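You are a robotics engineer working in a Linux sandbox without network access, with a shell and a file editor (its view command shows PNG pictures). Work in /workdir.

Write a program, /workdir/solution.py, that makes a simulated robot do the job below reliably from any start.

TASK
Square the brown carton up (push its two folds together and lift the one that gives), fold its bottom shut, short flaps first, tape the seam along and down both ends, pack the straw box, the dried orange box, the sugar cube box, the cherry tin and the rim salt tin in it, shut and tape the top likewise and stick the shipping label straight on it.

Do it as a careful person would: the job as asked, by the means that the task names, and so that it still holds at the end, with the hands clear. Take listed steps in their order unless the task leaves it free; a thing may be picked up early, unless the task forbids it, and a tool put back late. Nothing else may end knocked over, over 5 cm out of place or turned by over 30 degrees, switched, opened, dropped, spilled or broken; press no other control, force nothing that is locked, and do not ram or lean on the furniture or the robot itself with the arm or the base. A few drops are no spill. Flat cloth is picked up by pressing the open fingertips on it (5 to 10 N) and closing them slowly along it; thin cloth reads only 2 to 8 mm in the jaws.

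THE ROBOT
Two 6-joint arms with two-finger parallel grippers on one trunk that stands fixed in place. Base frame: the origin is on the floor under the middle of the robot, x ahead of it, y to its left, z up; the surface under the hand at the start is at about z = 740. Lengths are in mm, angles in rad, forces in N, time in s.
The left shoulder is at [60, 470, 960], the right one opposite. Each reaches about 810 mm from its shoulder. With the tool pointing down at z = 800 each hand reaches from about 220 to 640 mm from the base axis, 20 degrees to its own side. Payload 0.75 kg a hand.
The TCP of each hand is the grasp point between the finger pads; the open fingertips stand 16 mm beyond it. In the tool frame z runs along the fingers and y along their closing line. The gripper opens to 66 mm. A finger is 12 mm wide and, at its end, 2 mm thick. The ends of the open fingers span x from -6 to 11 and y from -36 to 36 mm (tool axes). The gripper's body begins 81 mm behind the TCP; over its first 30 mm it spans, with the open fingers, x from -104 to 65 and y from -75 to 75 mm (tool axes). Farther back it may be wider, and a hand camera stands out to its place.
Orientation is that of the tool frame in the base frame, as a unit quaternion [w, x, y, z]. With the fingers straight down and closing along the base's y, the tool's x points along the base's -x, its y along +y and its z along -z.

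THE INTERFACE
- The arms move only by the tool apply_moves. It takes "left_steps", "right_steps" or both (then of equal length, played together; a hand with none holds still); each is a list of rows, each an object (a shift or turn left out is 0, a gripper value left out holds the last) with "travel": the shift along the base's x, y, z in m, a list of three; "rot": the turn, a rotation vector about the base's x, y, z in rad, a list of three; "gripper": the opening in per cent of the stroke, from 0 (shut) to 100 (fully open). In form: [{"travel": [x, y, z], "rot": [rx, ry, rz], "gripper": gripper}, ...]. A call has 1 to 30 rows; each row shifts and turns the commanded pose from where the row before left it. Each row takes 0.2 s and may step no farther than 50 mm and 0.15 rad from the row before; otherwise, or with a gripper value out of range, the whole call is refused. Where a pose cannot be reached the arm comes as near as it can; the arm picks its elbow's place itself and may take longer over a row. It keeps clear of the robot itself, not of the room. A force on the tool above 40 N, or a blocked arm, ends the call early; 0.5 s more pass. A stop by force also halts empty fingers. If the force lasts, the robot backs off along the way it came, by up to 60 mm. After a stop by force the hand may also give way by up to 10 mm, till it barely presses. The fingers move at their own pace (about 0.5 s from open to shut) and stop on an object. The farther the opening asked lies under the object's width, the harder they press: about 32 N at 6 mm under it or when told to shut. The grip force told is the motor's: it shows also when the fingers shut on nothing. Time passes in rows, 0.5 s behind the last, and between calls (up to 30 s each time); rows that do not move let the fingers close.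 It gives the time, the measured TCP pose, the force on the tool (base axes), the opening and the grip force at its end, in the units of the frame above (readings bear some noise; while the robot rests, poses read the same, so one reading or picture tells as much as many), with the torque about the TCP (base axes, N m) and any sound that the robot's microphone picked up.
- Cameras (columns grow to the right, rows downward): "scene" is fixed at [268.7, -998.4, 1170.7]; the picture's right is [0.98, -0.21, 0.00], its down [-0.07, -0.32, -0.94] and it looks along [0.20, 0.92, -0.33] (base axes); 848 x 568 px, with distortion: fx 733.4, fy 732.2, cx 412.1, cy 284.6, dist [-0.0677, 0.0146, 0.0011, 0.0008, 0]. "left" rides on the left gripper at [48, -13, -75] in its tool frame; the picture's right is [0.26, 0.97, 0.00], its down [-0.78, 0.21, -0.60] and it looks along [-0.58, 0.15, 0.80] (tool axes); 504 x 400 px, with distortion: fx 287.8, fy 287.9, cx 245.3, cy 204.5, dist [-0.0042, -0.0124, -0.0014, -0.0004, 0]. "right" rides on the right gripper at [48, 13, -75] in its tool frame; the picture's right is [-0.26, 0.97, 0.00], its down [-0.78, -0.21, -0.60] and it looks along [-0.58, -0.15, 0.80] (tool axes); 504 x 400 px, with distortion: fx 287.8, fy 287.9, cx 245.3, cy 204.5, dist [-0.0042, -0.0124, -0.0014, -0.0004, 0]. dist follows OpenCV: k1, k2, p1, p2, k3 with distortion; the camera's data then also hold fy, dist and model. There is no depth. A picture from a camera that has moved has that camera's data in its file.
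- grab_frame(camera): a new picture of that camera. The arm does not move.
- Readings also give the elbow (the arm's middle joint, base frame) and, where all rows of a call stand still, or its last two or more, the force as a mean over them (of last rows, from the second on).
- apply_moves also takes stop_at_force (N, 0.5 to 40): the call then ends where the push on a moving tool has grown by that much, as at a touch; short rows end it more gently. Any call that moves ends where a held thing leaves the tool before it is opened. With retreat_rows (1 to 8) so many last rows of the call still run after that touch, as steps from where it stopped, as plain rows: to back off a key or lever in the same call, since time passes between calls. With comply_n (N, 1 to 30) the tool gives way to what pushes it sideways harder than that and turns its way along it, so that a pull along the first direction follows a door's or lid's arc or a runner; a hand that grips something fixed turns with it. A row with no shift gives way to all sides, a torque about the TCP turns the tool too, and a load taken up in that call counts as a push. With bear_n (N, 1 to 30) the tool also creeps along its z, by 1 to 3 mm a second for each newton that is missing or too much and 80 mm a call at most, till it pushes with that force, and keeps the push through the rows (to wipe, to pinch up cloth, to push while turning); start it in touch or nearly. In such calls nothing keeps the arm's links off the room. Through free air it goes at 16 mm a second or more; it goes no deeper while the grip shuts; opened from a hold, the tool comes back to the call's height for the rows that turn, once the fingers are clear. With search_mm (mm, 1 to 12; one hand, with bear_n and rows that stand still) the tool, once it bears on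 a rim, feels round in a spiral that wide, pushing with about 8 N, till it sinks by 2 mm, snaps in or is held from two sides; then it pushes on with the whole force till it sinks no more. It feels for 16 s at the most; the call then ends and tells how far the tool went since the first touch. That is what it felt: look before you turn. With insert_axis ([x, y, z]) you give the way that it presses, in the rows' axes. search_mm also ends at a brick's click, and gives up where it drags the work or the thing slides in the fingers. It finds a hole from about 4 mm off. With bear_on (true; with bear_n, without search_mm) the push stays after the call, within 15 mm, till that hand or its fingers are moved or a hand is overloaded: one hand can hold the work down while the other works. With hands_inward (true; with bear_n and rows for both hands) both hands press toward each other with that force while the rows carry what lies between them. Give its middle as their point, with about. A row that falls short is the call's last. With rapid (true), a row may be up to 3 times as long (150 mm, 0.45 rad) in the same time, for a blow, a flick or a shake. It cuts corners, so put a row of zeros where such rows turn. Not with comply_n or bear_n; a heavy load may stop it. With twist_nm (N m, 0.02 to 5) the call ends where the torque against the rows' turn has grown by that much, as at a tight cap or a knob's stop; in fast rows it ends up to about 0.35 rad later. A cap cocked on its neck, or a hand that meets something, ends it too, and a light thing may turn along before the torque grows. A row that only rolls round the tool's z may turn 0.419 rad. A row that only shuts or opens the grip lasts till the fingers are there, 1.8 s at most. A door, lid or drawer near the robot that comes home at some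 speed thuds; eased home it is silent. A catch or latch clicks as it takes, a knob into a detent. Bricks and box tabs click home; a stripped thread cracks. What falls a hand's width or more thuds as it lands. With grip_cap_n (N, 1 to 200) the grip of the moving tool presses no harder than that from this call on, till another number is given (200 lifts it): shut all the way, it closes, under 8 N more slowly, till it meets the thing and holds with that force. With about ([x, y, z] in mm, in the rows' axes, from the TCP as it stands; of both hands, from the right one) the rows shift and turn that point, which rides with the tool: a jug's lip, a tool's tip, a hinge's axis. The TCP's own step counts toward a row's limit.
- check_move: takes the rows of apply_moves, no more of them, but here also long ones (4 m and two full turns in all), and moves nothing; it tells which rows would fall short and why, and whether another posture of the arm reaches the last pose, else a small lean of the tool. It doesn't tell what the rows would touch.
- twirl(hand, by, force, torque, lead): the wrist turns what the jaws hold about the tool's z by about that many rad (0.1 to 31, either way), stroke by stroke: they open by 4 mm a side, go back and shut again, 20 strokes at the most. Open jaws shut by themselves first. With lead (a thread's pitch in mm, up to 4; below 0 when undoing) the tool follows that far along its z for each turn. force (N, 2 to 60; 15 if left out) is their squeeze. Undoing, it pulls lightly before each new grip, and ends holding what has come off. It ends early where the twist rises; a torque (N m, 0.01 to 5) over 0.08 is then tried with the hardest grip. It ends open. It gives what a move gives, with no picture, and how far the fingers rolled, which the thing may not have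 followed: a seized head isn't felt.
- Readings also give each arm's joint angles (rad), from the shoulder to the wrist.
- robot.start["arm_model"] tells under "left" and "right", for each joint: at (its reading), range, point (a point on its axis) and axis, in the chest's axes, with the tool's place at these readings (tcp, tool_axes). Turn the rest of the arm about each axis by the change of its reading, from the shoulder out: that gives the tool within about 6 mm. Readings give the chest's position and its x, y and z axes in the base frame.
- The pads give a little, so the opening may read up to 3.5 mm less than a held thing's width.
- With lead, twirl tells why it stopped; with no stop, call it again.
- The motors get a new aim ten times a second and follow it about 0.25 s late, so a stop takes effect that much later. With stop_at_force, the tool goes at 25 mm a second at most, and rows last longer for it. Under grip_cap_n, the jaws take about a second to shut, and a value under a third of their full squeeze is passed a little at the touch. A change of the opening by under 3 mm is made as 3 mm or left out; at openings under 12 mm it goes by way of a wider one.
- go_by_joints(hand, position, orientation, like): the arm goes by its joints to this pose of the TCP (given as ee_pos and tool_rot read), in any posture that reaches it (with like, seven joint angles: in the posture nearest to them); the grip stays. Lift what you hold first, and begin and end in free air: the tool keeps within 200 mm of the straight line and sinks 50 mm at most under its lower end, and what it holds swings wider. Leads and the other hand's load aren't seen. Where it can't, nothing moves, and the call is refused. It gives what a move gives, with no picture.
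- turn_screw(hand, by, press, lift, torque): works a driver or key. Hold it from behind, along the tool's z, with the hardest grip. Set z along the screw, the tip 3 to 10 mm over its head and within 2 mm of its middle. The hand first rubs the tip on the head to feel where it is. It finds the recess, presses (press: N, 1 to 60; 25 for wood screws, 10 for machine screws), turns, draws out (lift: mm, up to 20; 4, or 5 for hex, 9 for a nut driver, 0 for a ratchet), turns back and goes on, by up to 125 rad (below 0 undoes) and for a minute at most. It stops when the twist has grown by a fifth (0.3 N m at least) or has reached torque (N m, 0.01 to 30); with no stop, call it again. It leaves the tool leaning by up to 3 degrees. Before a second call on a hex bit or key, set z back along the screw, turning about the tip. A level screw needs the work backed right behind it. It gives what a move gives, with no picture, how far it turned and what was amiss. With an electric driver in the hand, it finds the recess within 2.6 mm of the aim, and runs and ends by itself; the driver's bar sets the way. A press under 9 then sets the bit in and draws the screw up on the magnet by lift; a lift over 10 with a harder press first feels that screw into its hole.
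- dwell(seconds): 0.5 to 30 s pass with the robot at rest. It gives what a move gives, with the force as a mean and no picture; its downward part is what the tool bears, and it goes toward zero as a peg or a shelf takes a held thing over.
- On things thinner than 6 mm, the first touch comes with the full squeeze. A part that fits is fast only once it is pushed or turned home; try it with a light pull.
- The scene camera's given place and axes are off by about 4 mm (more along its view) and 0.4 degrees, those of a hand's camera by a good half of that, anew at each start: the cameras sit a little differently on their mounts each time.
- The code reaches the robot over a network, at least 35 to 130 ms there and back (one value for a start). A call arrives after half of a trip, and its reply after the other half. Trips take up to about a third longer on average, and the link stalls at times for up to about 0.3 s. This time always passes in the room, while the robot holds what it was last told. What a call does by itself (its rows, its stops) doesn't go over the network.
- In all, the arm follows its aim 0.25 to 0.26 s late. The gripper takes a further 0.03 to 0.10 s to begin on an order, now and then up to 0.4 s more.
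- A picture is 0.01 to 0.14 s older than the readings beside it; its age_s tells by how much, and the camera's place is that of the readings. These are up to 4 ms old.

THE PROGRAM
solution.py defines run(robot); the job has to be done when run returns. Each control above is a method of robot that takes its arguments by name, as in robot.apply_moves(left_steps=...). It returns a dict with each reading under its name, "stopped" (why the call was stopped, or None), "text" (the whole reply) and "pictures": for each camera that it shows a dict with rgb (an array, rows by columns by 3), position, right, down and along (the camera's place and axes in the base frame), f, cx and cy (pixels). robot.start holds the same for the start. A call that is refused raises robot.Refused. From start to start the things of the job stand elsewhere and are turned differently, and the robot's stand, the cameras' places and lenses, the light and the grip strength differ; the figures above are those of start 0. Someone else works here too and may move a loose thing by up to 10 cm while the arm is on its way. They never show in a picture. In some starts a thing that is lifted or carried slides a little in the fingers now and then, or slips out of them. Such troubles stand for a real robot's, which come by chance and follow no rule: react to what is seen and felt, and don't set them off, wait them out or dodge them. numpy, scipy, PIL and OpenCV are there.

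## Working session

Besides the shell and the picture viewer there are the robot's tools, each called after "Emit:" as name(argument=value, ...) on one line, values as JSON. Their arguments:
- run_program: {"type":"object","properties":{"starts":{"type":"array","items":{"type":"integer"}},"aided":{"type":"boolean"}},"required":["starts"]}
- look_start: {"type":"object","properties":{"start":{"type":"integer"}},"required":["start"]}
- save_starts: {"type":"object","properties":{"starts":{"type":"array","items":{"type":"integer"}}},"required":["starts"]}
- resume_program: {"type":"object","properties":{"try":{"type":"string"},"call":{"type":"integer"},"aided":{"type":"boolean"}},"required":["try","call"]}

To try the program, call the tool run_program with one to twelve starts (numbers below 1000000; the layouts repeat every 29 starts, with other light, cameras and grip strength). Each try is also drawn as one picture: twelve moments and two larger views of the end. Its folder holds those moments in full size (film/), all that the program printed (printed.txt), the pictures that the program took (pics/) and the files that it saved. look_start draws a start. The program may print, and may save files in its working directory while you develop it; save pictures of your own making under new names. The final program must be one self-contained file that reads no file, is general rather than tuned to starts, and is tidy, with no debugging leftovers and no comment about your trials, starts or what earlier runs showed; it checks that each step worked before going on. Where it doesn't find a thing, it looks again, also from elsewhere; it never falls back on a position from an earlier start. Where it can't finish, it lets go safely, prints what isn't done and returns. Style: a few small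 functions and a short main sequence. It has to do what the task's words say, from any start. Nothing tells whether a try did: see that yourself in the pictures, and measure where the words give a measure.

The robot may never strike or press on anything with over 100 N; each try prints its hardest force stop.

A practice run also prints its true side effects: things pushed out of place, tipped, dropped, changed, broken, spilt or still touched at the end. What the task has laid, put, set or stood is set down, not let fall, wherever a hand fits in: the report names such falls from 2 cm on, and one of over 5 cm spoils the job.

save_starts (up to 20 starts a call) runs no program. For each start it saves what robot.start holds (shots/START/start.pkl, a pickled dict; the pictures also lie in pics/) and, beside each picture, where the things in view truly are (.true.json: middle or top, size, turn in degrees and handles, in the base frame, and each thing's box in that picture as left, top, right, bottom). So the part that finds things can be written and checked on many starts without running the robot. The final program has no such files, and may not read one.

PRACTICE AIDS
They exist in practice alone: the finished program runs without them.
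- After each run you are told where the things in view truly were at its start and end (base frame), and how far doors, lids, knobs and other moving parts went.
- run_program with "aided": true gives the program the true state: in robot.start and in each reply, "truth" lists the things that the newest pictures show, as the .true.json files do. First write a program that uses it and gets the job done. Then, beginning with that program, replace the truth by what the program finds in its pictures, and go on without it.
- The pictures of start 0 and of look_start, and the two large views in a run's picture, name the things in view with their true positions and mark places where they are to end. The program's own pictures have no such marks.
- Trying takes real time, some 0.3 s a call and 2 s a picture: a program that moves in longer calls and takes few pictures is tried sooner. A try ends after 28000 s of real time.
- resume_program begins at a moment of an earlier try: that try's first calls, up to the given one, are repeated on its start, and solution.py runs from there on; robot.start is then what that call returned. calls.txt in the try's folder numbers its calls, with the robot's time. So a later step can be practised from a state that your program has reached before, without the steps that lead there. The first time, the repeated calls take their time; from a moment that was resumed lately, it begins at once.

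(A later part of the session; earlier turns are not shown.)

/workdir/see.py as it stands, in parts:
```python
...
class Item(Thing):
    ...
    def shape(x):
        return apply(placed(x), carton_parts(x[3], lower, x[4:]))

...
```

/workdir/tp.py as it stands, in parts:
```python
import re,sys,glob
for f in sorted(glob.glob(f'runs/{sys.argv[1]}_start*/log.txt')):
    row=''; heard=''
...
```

View /workdir/v/m.png

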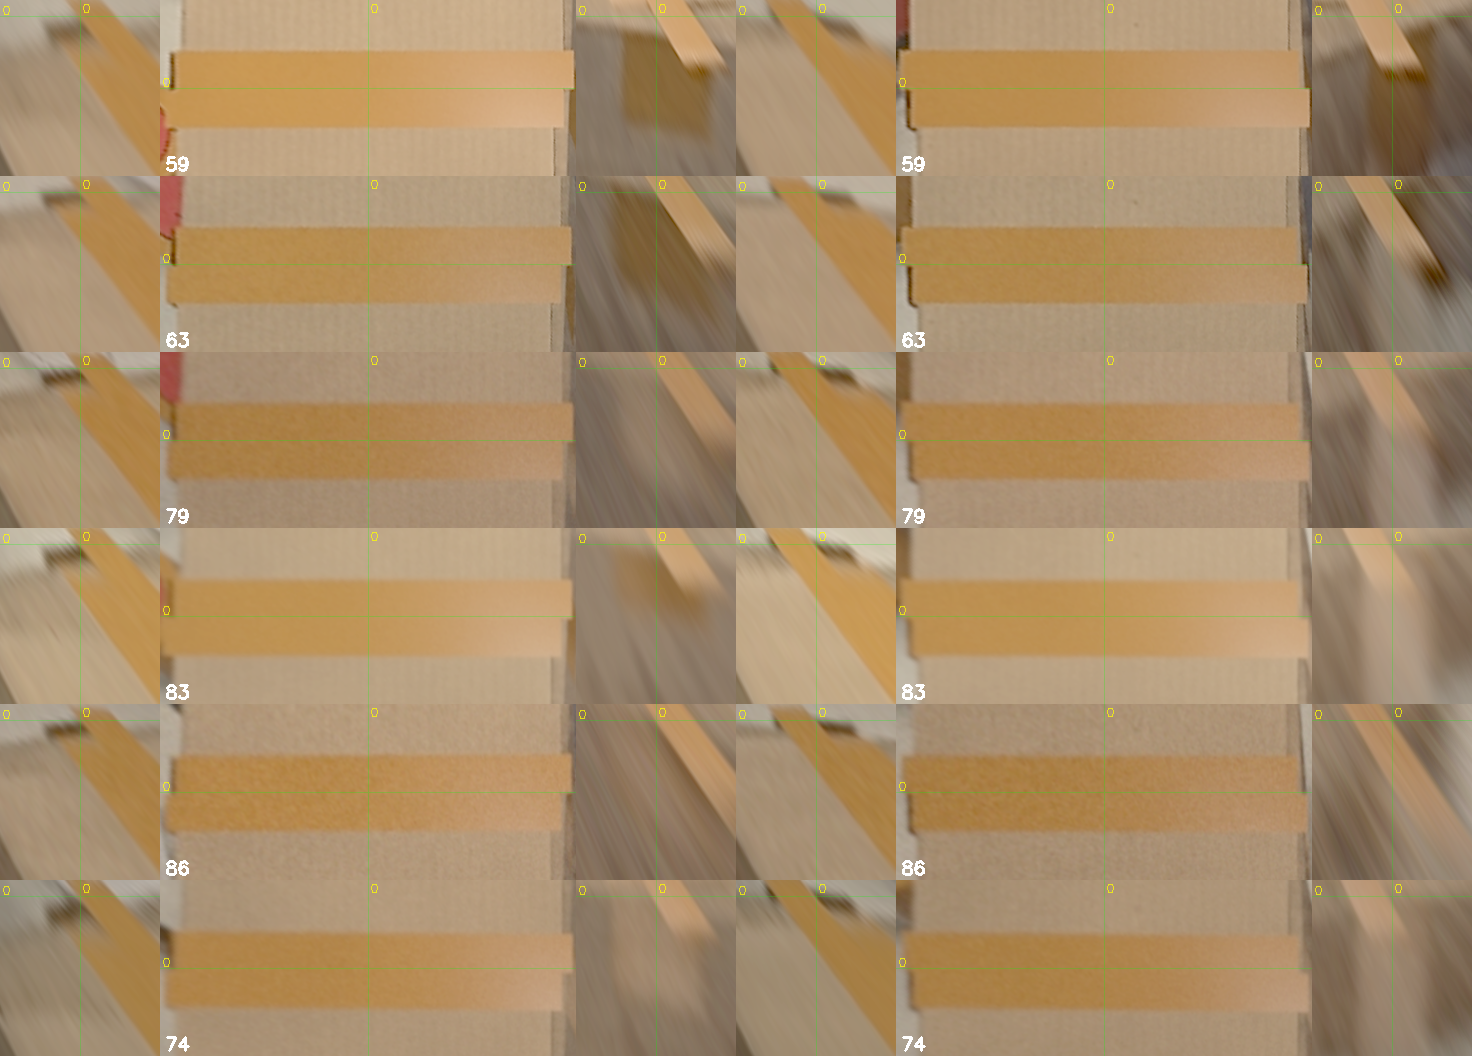

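```bash
cd /workdir && ls runs/097_start79/film; grep "== mark" runs/097_start79/log.txt | tr '\n' ';'; grep -n "== mark taped2" runs/097_start83/log.txt runs/097_start59/log.txt; tail -3 runs/097_start79/calls.txt
```

```text
00_0s.png
01_43s.png
02_87s.png
03_141s.png
04_202s.png
05_287s.png
06_399s.png
07_553s.png
08_766s.png
09_901s.png
10_1056s.png
11_1172s.png
== mark bench at call 66;== mark cleared at call 67;== mark square at call 114;== mark stood at call 130;== mark short at call 141;== mark swivelled at call 159;== mark long at call 198;== mark gun at call 221;== mark taped at call 277;== mark flipped at call 290;== mark upright at call 297;== mark filled at call 409;== mark short2 at call 434;== mark swivelled2 at call 452;== mark long2 at call 490;== mark gun2 at call 510;== mark taped2 at call 571;runs/097_start83/log.txt:306:== mark taped2 at call 716
runs/097_start59/log.txt:248:== mark taped2 at call 586
664 1169.7 s go_by_joints
665 1171.3 s go_by_joints
666 1172.2 s apply_moves
```

View /workdir/runs/097_start79/film.png

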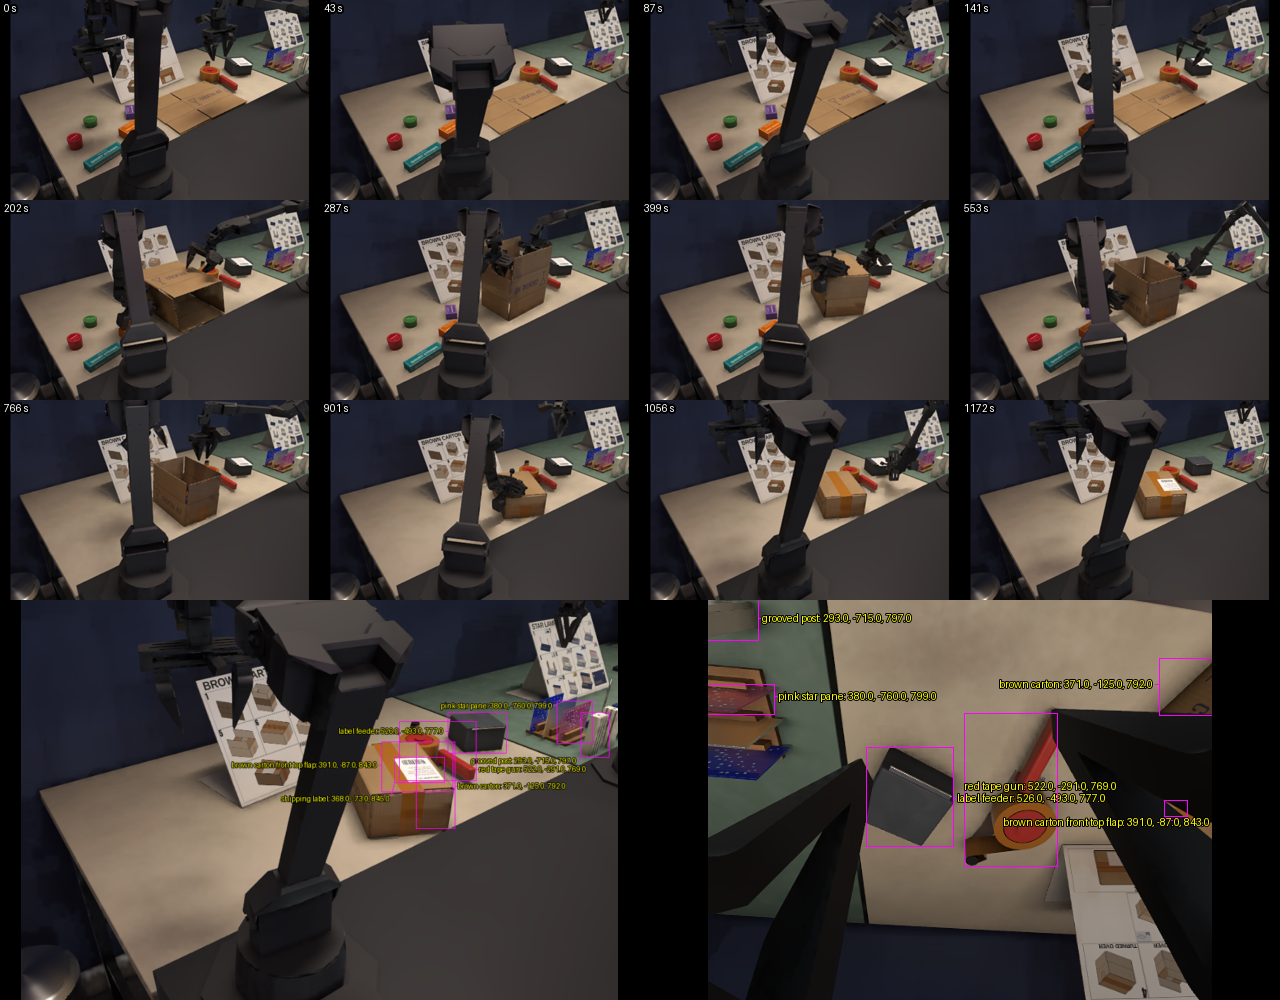

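```bash
cd /workdir && cat > fe.py <<'E'
# fe.py run : the carton in the last film frame of each try, enlarged
import cv2,glob,sys,numpy as np
ims=[]
for d in sorted(glob.glob(f'runs/{sys.argv[1]}_start*')):
    f=sorted(glob.glob(d+'/film/*.png'))[int(sys.argv[2]) if len(sys.argv)>2 else -1]; im=cv2.imread(f); h,w=im.shape[:2]
    b=cv2.GaussianBlur(im.astype(np.float32),(0,0),1)+4; m=((np.log(b[...,2]/b[...,0])>.75)&(np.abs(np.log(b[...,1]/np.sqrt(b[...,0]*b[...,2]))-.05)<.15)&(b[...,2]>60)).astype(np.float32)
    y,x=np.unravel_index(cv2.GaussianBlur(m,(0,0),22).argmax(),m.shape); r=int(w*.115)
    c=cv2.resize(cv2.getRectSubPix(im,(2*r,2*r),(float(x),float(y))),(360,360),interpolation=cv2.INTER_CUBIC); c=(255*(c/255.)**.6).astype(np.uint8)
    cv2.putText(c,d.split('start')[1],(5,25),0,.8,(255,255,255),2); ims.append(c)
ims+=[ims[0]*0]*(-len(ims)%4); cv2.imwrite('v/m.png',np.vstack([np.hstack(ims[k:k+4]) for k in range(0,len(ims),4)])); print(h,w)
E
python3 fe.py 097
```

```text
400 640
```

View /workdir/v/m.png

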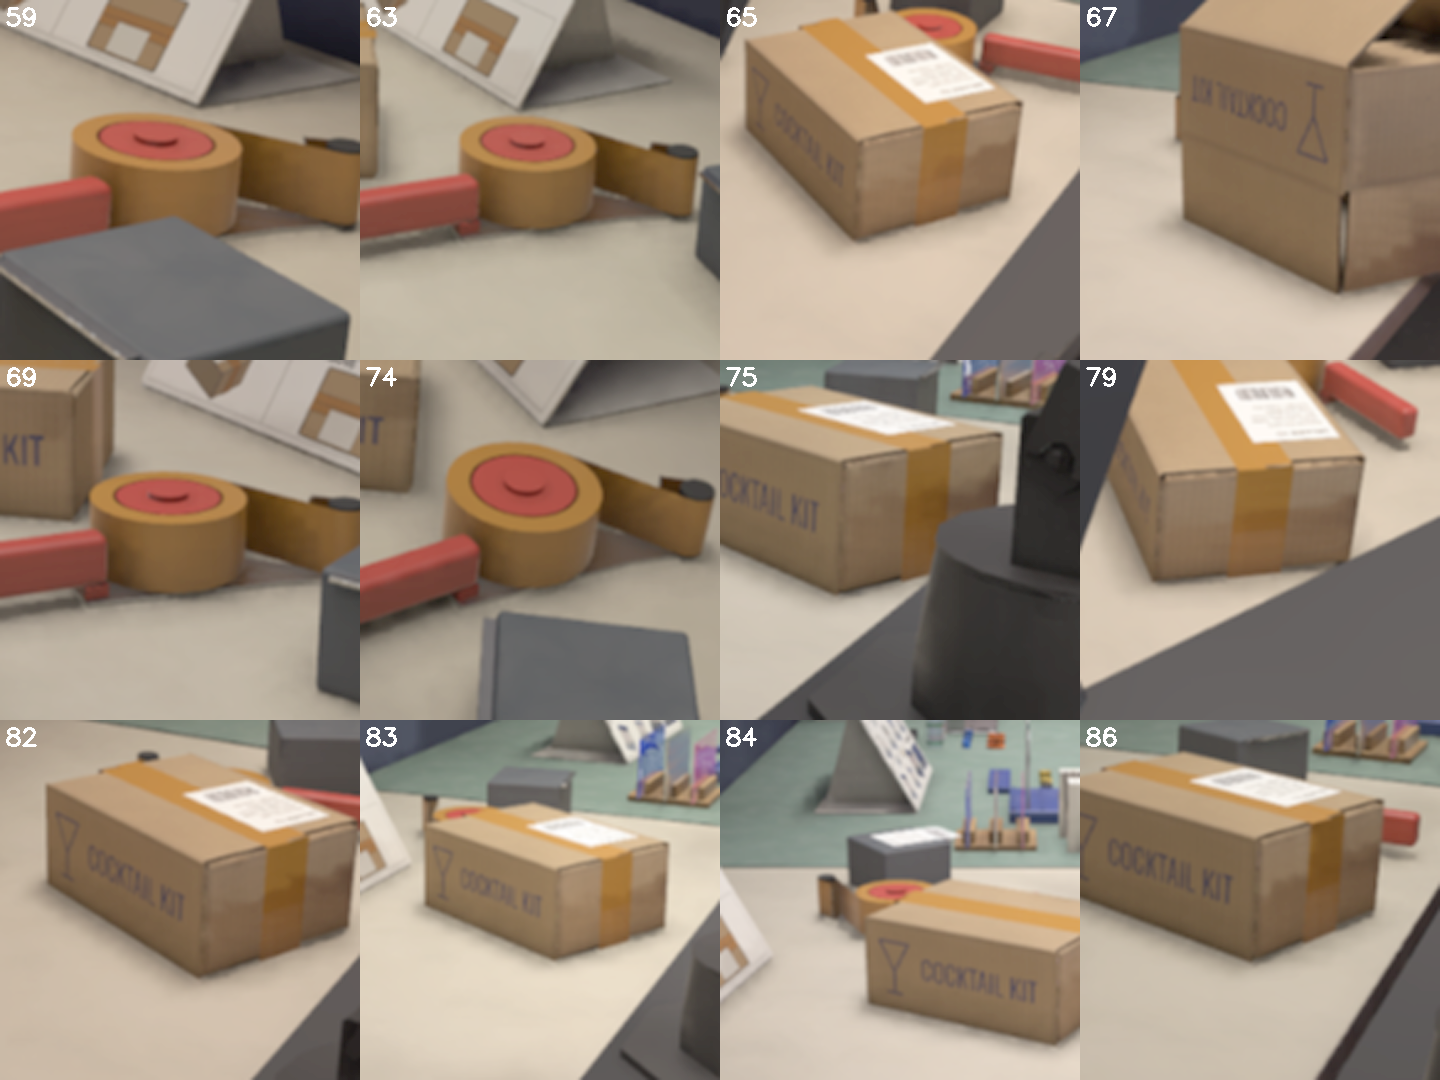

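```bash
cd /workdir && sed -n '1,12p;243,254p' runs/097_start84/log.txt | cut -c1-190; echo; sed -n 106,122p runs/097_start86/log.txt | cut -c1-190; echo; sed -n '138,150p;232,252p' runs/097_start83/log.txt | cut -c1-210
```

```text
survey agreement 0.52
Trying again, as the pictures of the flat carton do not agree.
survey agreement 0.8
#100 straw  seen true [358.0, 253.0, 753.0] 58.0 tilt 0  est [355.4 249.9  57.7] score 0.57 m 0.57
#102 dried  seen true [547.0, 423.0, 757.0] 72.0 tilt 0  est [547.5 421.   71.2] score 0.69 m 0.59
#104 sugar  seen true [471.0, 248.0, 755.0] 136.0 tilt 0  est [470.8 244.9 -44.9] score 0.70 m 0.69
#108 cherry seen true [355.0, 371.0, 760.0] 2.0 tilt 0  est [353.3 369.5   3.4] score 0.34 m 0.33
#110 rim sa seen true [643.0, 206.0, 754.0] 165.0 tilt 0  est [647. 199.   0.] score 0.87 m 0.94
#112 tape g seen true [507.0, -328.0, 769.0] 4.0 tilt 0  est [ 504.5 -332.7    4.5] score 0.92 m 0.96
#122 shippi seen true [538.0, -546.0, 815.0] -57.0 tilt 0  est [ 532.4 -552.7   33. ] score 0.88 m 0.71
taping (np.float64(410.0), -70, 60) 0.25
== mark bench at call 122
#594 tape g seen true [512.0, -333.0, 769.0] -3.0 tilt 0 STALE est [ 508.1 -339.3   -3.4] score 0.85 m 0.96
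#599 located [410.5 -70.9 792.8] 59.5 sq 88.0 [90 90 90 90] m 0.74 | #599  front [371.0, -145.0, 792.0] 149.0 90 in [415.0, -70.0, 748.0] 149.0 kT=90 fT=90 lT=90 lw=87.8 rT=90 rw=87.8
== mark taped2 at call 599
#602 shippi seen true [538.0, -546.0, 815.0] -57.0 tilt 0  est [ 531.5 -554.8   33. ] score 0.87 m 0.67
askew -15 20 25 -1
Trying again, as the right arm cannot reach [ 468. -516.  963.].
#611 shippi seen true [538.0, -546.0, 815.0] -57.0 tilt 0  est [ 531.5 -552.9   33.2] score 0.89 m 0.76
askew -15 30 25 -1
Trying again, as the right arm cannot reach [ 474. -515.  971.].
#620 shippi seen true [538.0, -546.0, 815.0] -57.0 tilt 0  est [ 532.3 -553.3   33.1] score 0.88 m 0.84
askew -30 20 25 -1
Stopped, as the right arm cannot reach [ 457. -515.  961.]. Not done: sticking the label on.

#243 back gun [440.0, -276.0, 941.0] -2.0 58 795.0 grip at [-54.  -14.6 -11.8] beta 43.3 w 21.8 F 32.3 e [-2.  1.  0.] [ 0.06  1.59 -2.69] 
#244 nose down gun [453.0, -275.0, 841.0] -2.0 31 736.0 grip at [-54.9 -15.   -9.9] beta 43.2 w 21.8 F 32.8 e [1. 2. 3.] [-0.21  0.73 -2.45] 
#246 lying gun [417.0, -276.0, 769.0] -1.0 0 740.0 grip at [-49.8 -14.   -0.9] beta 12.3 w 21.8 F 13.3 e [-2.  0. -0.] [-0.34  0.42 -2.24] 
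#248 let go gun [417.0, -276.0, 769.0] -1.0 0 740.0 grip at [-49.1 -11.3 141.2] beta 11.8 w 45.9 F 0.0 e [-1.  3. -2.] [-0.2   0.87 -2.43] 
#250 tape g seen true [417.0, -276.0, 769.0] -1.0 tilt 0 STALE est [ 417.  -275.6   -1.3] score 0.90 m 1.00
#255 located [404.5 -68.6 877. ] 66.9 sq 91.7 [90 90 90 90] m 0.74 | #255  front [367.0, -148.0, 876.0] -23.0 90 in [401.0, -68.0, 921.0] -23.0 kB=90 fB=90 fT=2 lB=90 lw=87.7 rB=90 rw=87.7
== mark taped at call 255
#256 above =
  #258 >> ['stopped in row 1 (right hand): the force on the tool passed its limit at 47 N (the readings are from after the stop); the commanded pose is now the measured one']
Trying again, as a move was cut short (stopped in row 1 (right hand): the force on the tool passed its limit at 47 N (the readings are from after the stop); the commanded pose is now the mea
#269 above =
  #271 >> ['stopped in row 1 (right hand): the force on the tool passed its limit at 49 N (the readings are from after the stop); the commanded pose is now the measured one']
Trying again, as a move was cut short (stopped in row 1 (right hand): the force on the tool passed its limit at 49 N (the readings are from after the stop); the commanded pose is now the mea
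#282 above =
#284 near front [367.0, -148.0, 876.0] -23.0 90 in [401.0, -68.0, 921.0] -23.0 kB=90 kT=2 fB=90 fT=2 lB=90 rB=90
#286 grip front [370.0, -148.0, 877.0] -23.0 90 in [405.0, -68.0, 921.0] -23.0 kB=90 kT=1 fB=90 fT=1 lB=90 rB=90
#287 lifted front [367.0, -147.0, 940.0] -24.0 89 in [401.0, -68.0, 987.0] -24.0 kB=90 kT=1 fB=90 fT=1 lB=90 rB=90 rw=87.7

#315  r p[405 -78 826] e[ 3.  -0.6  7.1] er[ 0.5 -1.3 -0. ] F[ -6 -16   7] w66.0 q[ 0.5  0.8  1.9  2.   1.2 -2.2]
#317 free front [409.0, -61.0, 792.0] 175.0 90 in [416.0, 25.0, 748.0] 175.0 kB=90 kT=1 fB=90 lw=87.7 rw=87.7
== mark flipped at call 317
#323 located [410.   26.1 792.8] 85.0 sq 88.3 [0 0 0 0] m 0.9 | #323  front [409.0, -61.0, 792.0] 175.0 90 in [416.0, 25.0, 748.0] 175.0 kB=90 kT=1 fB=90 rw=87.7
== mark upright at call 324
#327 straw  seen true [312.0, 435.0, 753.0] -122.0 tilt 0  est [312.4 437.6  57.2] score 0.77 m 0.93
  #331 >> ['stopped in row 3 (left hand): the force on the tool passed its limit at 50 N (the readings are from after the stop); the commanded pose is now the measured one']
Trying again, as a move was cut short (stopped in row 3 (left hand): the force on the tool passed its limit at 50 N (the readings are from after the stop); the commanded pose is now the measured one).
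#341 located [410.1  25.7 792.8] 85.0 sq 88.2 [0 0 0 0] m 0.91 | #341  =
  inside straw box 0.0
  inside straw box 0.0
  inside straw box 0.0
#352 straw  seen true [326.0, 370.0, 753.0] -120.0 tilt 0  est [326.2 370.9  59.1] score 0.76 m 0.57
#572 to [-148   55   11] beta 43 roller -161 51 across -9 psi 12 F -0 0 e [-1. -0.  5.] #572  =
  #574 >> ['heard: rip']
#574 to [-136   55   11] beta 44 roller -142 64 across -11 psi 13 F -10 -6 e [ 9. -3. -8.] #574  =
  #575 >> ['heard: snap, rip']
#575 to [-136    8   11] beta 46 roller -145 18 across -17 psi 14 F -5 -11 e [ 11.  -5. -10.] #575  =
#576 to [-108  -15   16] beta 47 roller -124 -12 across -22 psi 17 F -6 -1 e [-1. -3. -1.] #576  =
#577 to [-108  -12   16] beta 48 roller -132 -8 across -23 psi 19 F -2 2 e [-2. -1. -3.] #577  =
#578 to [-60 -12  20] beta 50 roller -97 -13 across -30 psi 28 F -2 4 e [-2. -1. -3.] #578  =
  #584 >> ['heard: snap']
#584 to [118 -12  53] beta 50 roller 98 -11 across -27 psi 57 F -8 -2 e [ 1. -0. -8.] #584  front [376.0, -99.0, 792.0] 150.0 90 in [419.0, -23.0, 748.0] 150.0 kB=90 kT=90 fT=53 lT=90 rT=90 rw=87.7
#585 to [148 -12  55] beta 51 roller 137 -13 across -32 psi 54 F -10 -4 e [ 1. -2.  3.] #585  =
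#590 back gun [574.0, -269.0, 930.0] -7.0 64 779.0 grip at [-64.2 -16.3 -15.2] beta 50.7 w 21.7 F 24.5 e [1. 1. 1.] [ 0.11  1.92 -2.7 ] 
#591 nose down gun [606.0, -266.0, 837.0] -7.0 30 736.0 grip at [-67.1 -15.8  -9.6] beta 42.7 w 21.8 F 24.8 e [3. 2. 5.] [-0.14  0.93 -2.57] 
#593 lying gun [574.0, -264.0, 769.0] -7.0 0 739.0 grip at [-62.7 -15.5  -1.5] beta 12.9 w 21.9 F 13.1 e [ 1.  0. -1.] [-0.19  0.66 -2.47] 
#595 let go gun [574.0, -264.0, 769.0] -7.0 0 740.0 grip at [-62.3 -14.8 140. ] beta 12.0 w 45.9 F 0.1 e [ 1.  1. -3.] [-0.13  1.01 -2.56] STALE
#598 tape g seen true [574.0, -264.0, 769.0] -7.0 tilt 0 STALE est [ 569.6 -264.7   -7.3] score 0.89 m 0.98
Trying again, as too little tape stuck to the seam.
  #599 >> ["left hand out of reach, approached as far as the arm can: row 1 (row 1: the arm can't take that pose from this posture; short by 0.0 mm and 0.07 rad)"]
#608 located [412.6 -21.6 792.8] 59.5 sq 87.7 [50 80 50 80] m 0.89 | #608  front [376.0, -99.0, 792.0] 150.0 90 in [419.0, -23.0, 748.0] 150.0 kT=53 fB=90 fT=53 lT=89 lw=87.7 rT=89 rw=87.7
#609 above =
#614 wedged front [376.0, -99.0, 792.0] 150.0 90 in [419.0, -23.0, 748.0] 150.0 kB=90 kT=53 fT=53 lT=89 lw=87.7 rT=89 rw=87.7
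```

```bash
cd /workdir; ls; wc -l core.py see.py steps.py job.py
```

```text
__pycache__
cal1.py
cal2.py
cal3.py
cal4.py
cal5.py
cal6.py
cal_006_start0.pkl
cal_006_start3.pkl
cols.py
comp.py
core.py
core_085.py
core_090.py
core_091.py
core_093.py
core_094.py
core_097.py
core_old.py
crop.py
dev.py
ed.py
ex.py
fake.py
fe.py
ff.py
final.py
fing.py
g1.py
g2.py
gun.py
guns.pkl
head.txt
job.py
job_085.py
job_090.py
job_091.py
job_093.py
job_094.py
job_097.py
l1.py
l2.py
l3.py
l4.py
l5.py
labs.pkl
lay.py
lay2.py
ld.py
ld2.py
lib.py
merge.py
mont.py
o1.py
p1.py
p2.py
p3.py
p4.py
p5.py
p6.py
pics
pr.sh
runs
s1.py
s2.py
see.py
see_085.py
see_090.py
see_091.py
see_093.py
see_094.py
see_097.py
see_old.py
sheet.py
shots
solution.py
sq2.py
start0
steps.py
steps_085.py
steps_088.py
steps_090.py
steps_091.py
steps_093.py
steps_094.py
steps_097.py
steps_old.py
t1.py
t10.py
t11.py
t12.py
t13.py
t14.py
t15.py
t16.py
t17.py
t18.py
t19.py
t2.py
t20.py
t21.py
t22.py
t23.py
t24.py
t25.py
t26.py
t27.py
t28.py
t29.py
t3.py
t30.py
t31.py
t32.py
t33.py
t34.py
t35.py
t4.py
t5.py
t6.py
t7.py
t8.py
t9.py
tp.py
tr.sh
tt.py
tv.py
v
vis.py
vs.py
whole.py
  698 core.py
  287 see.py
  605 steps.py
  436 job.py
 2026 total
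```

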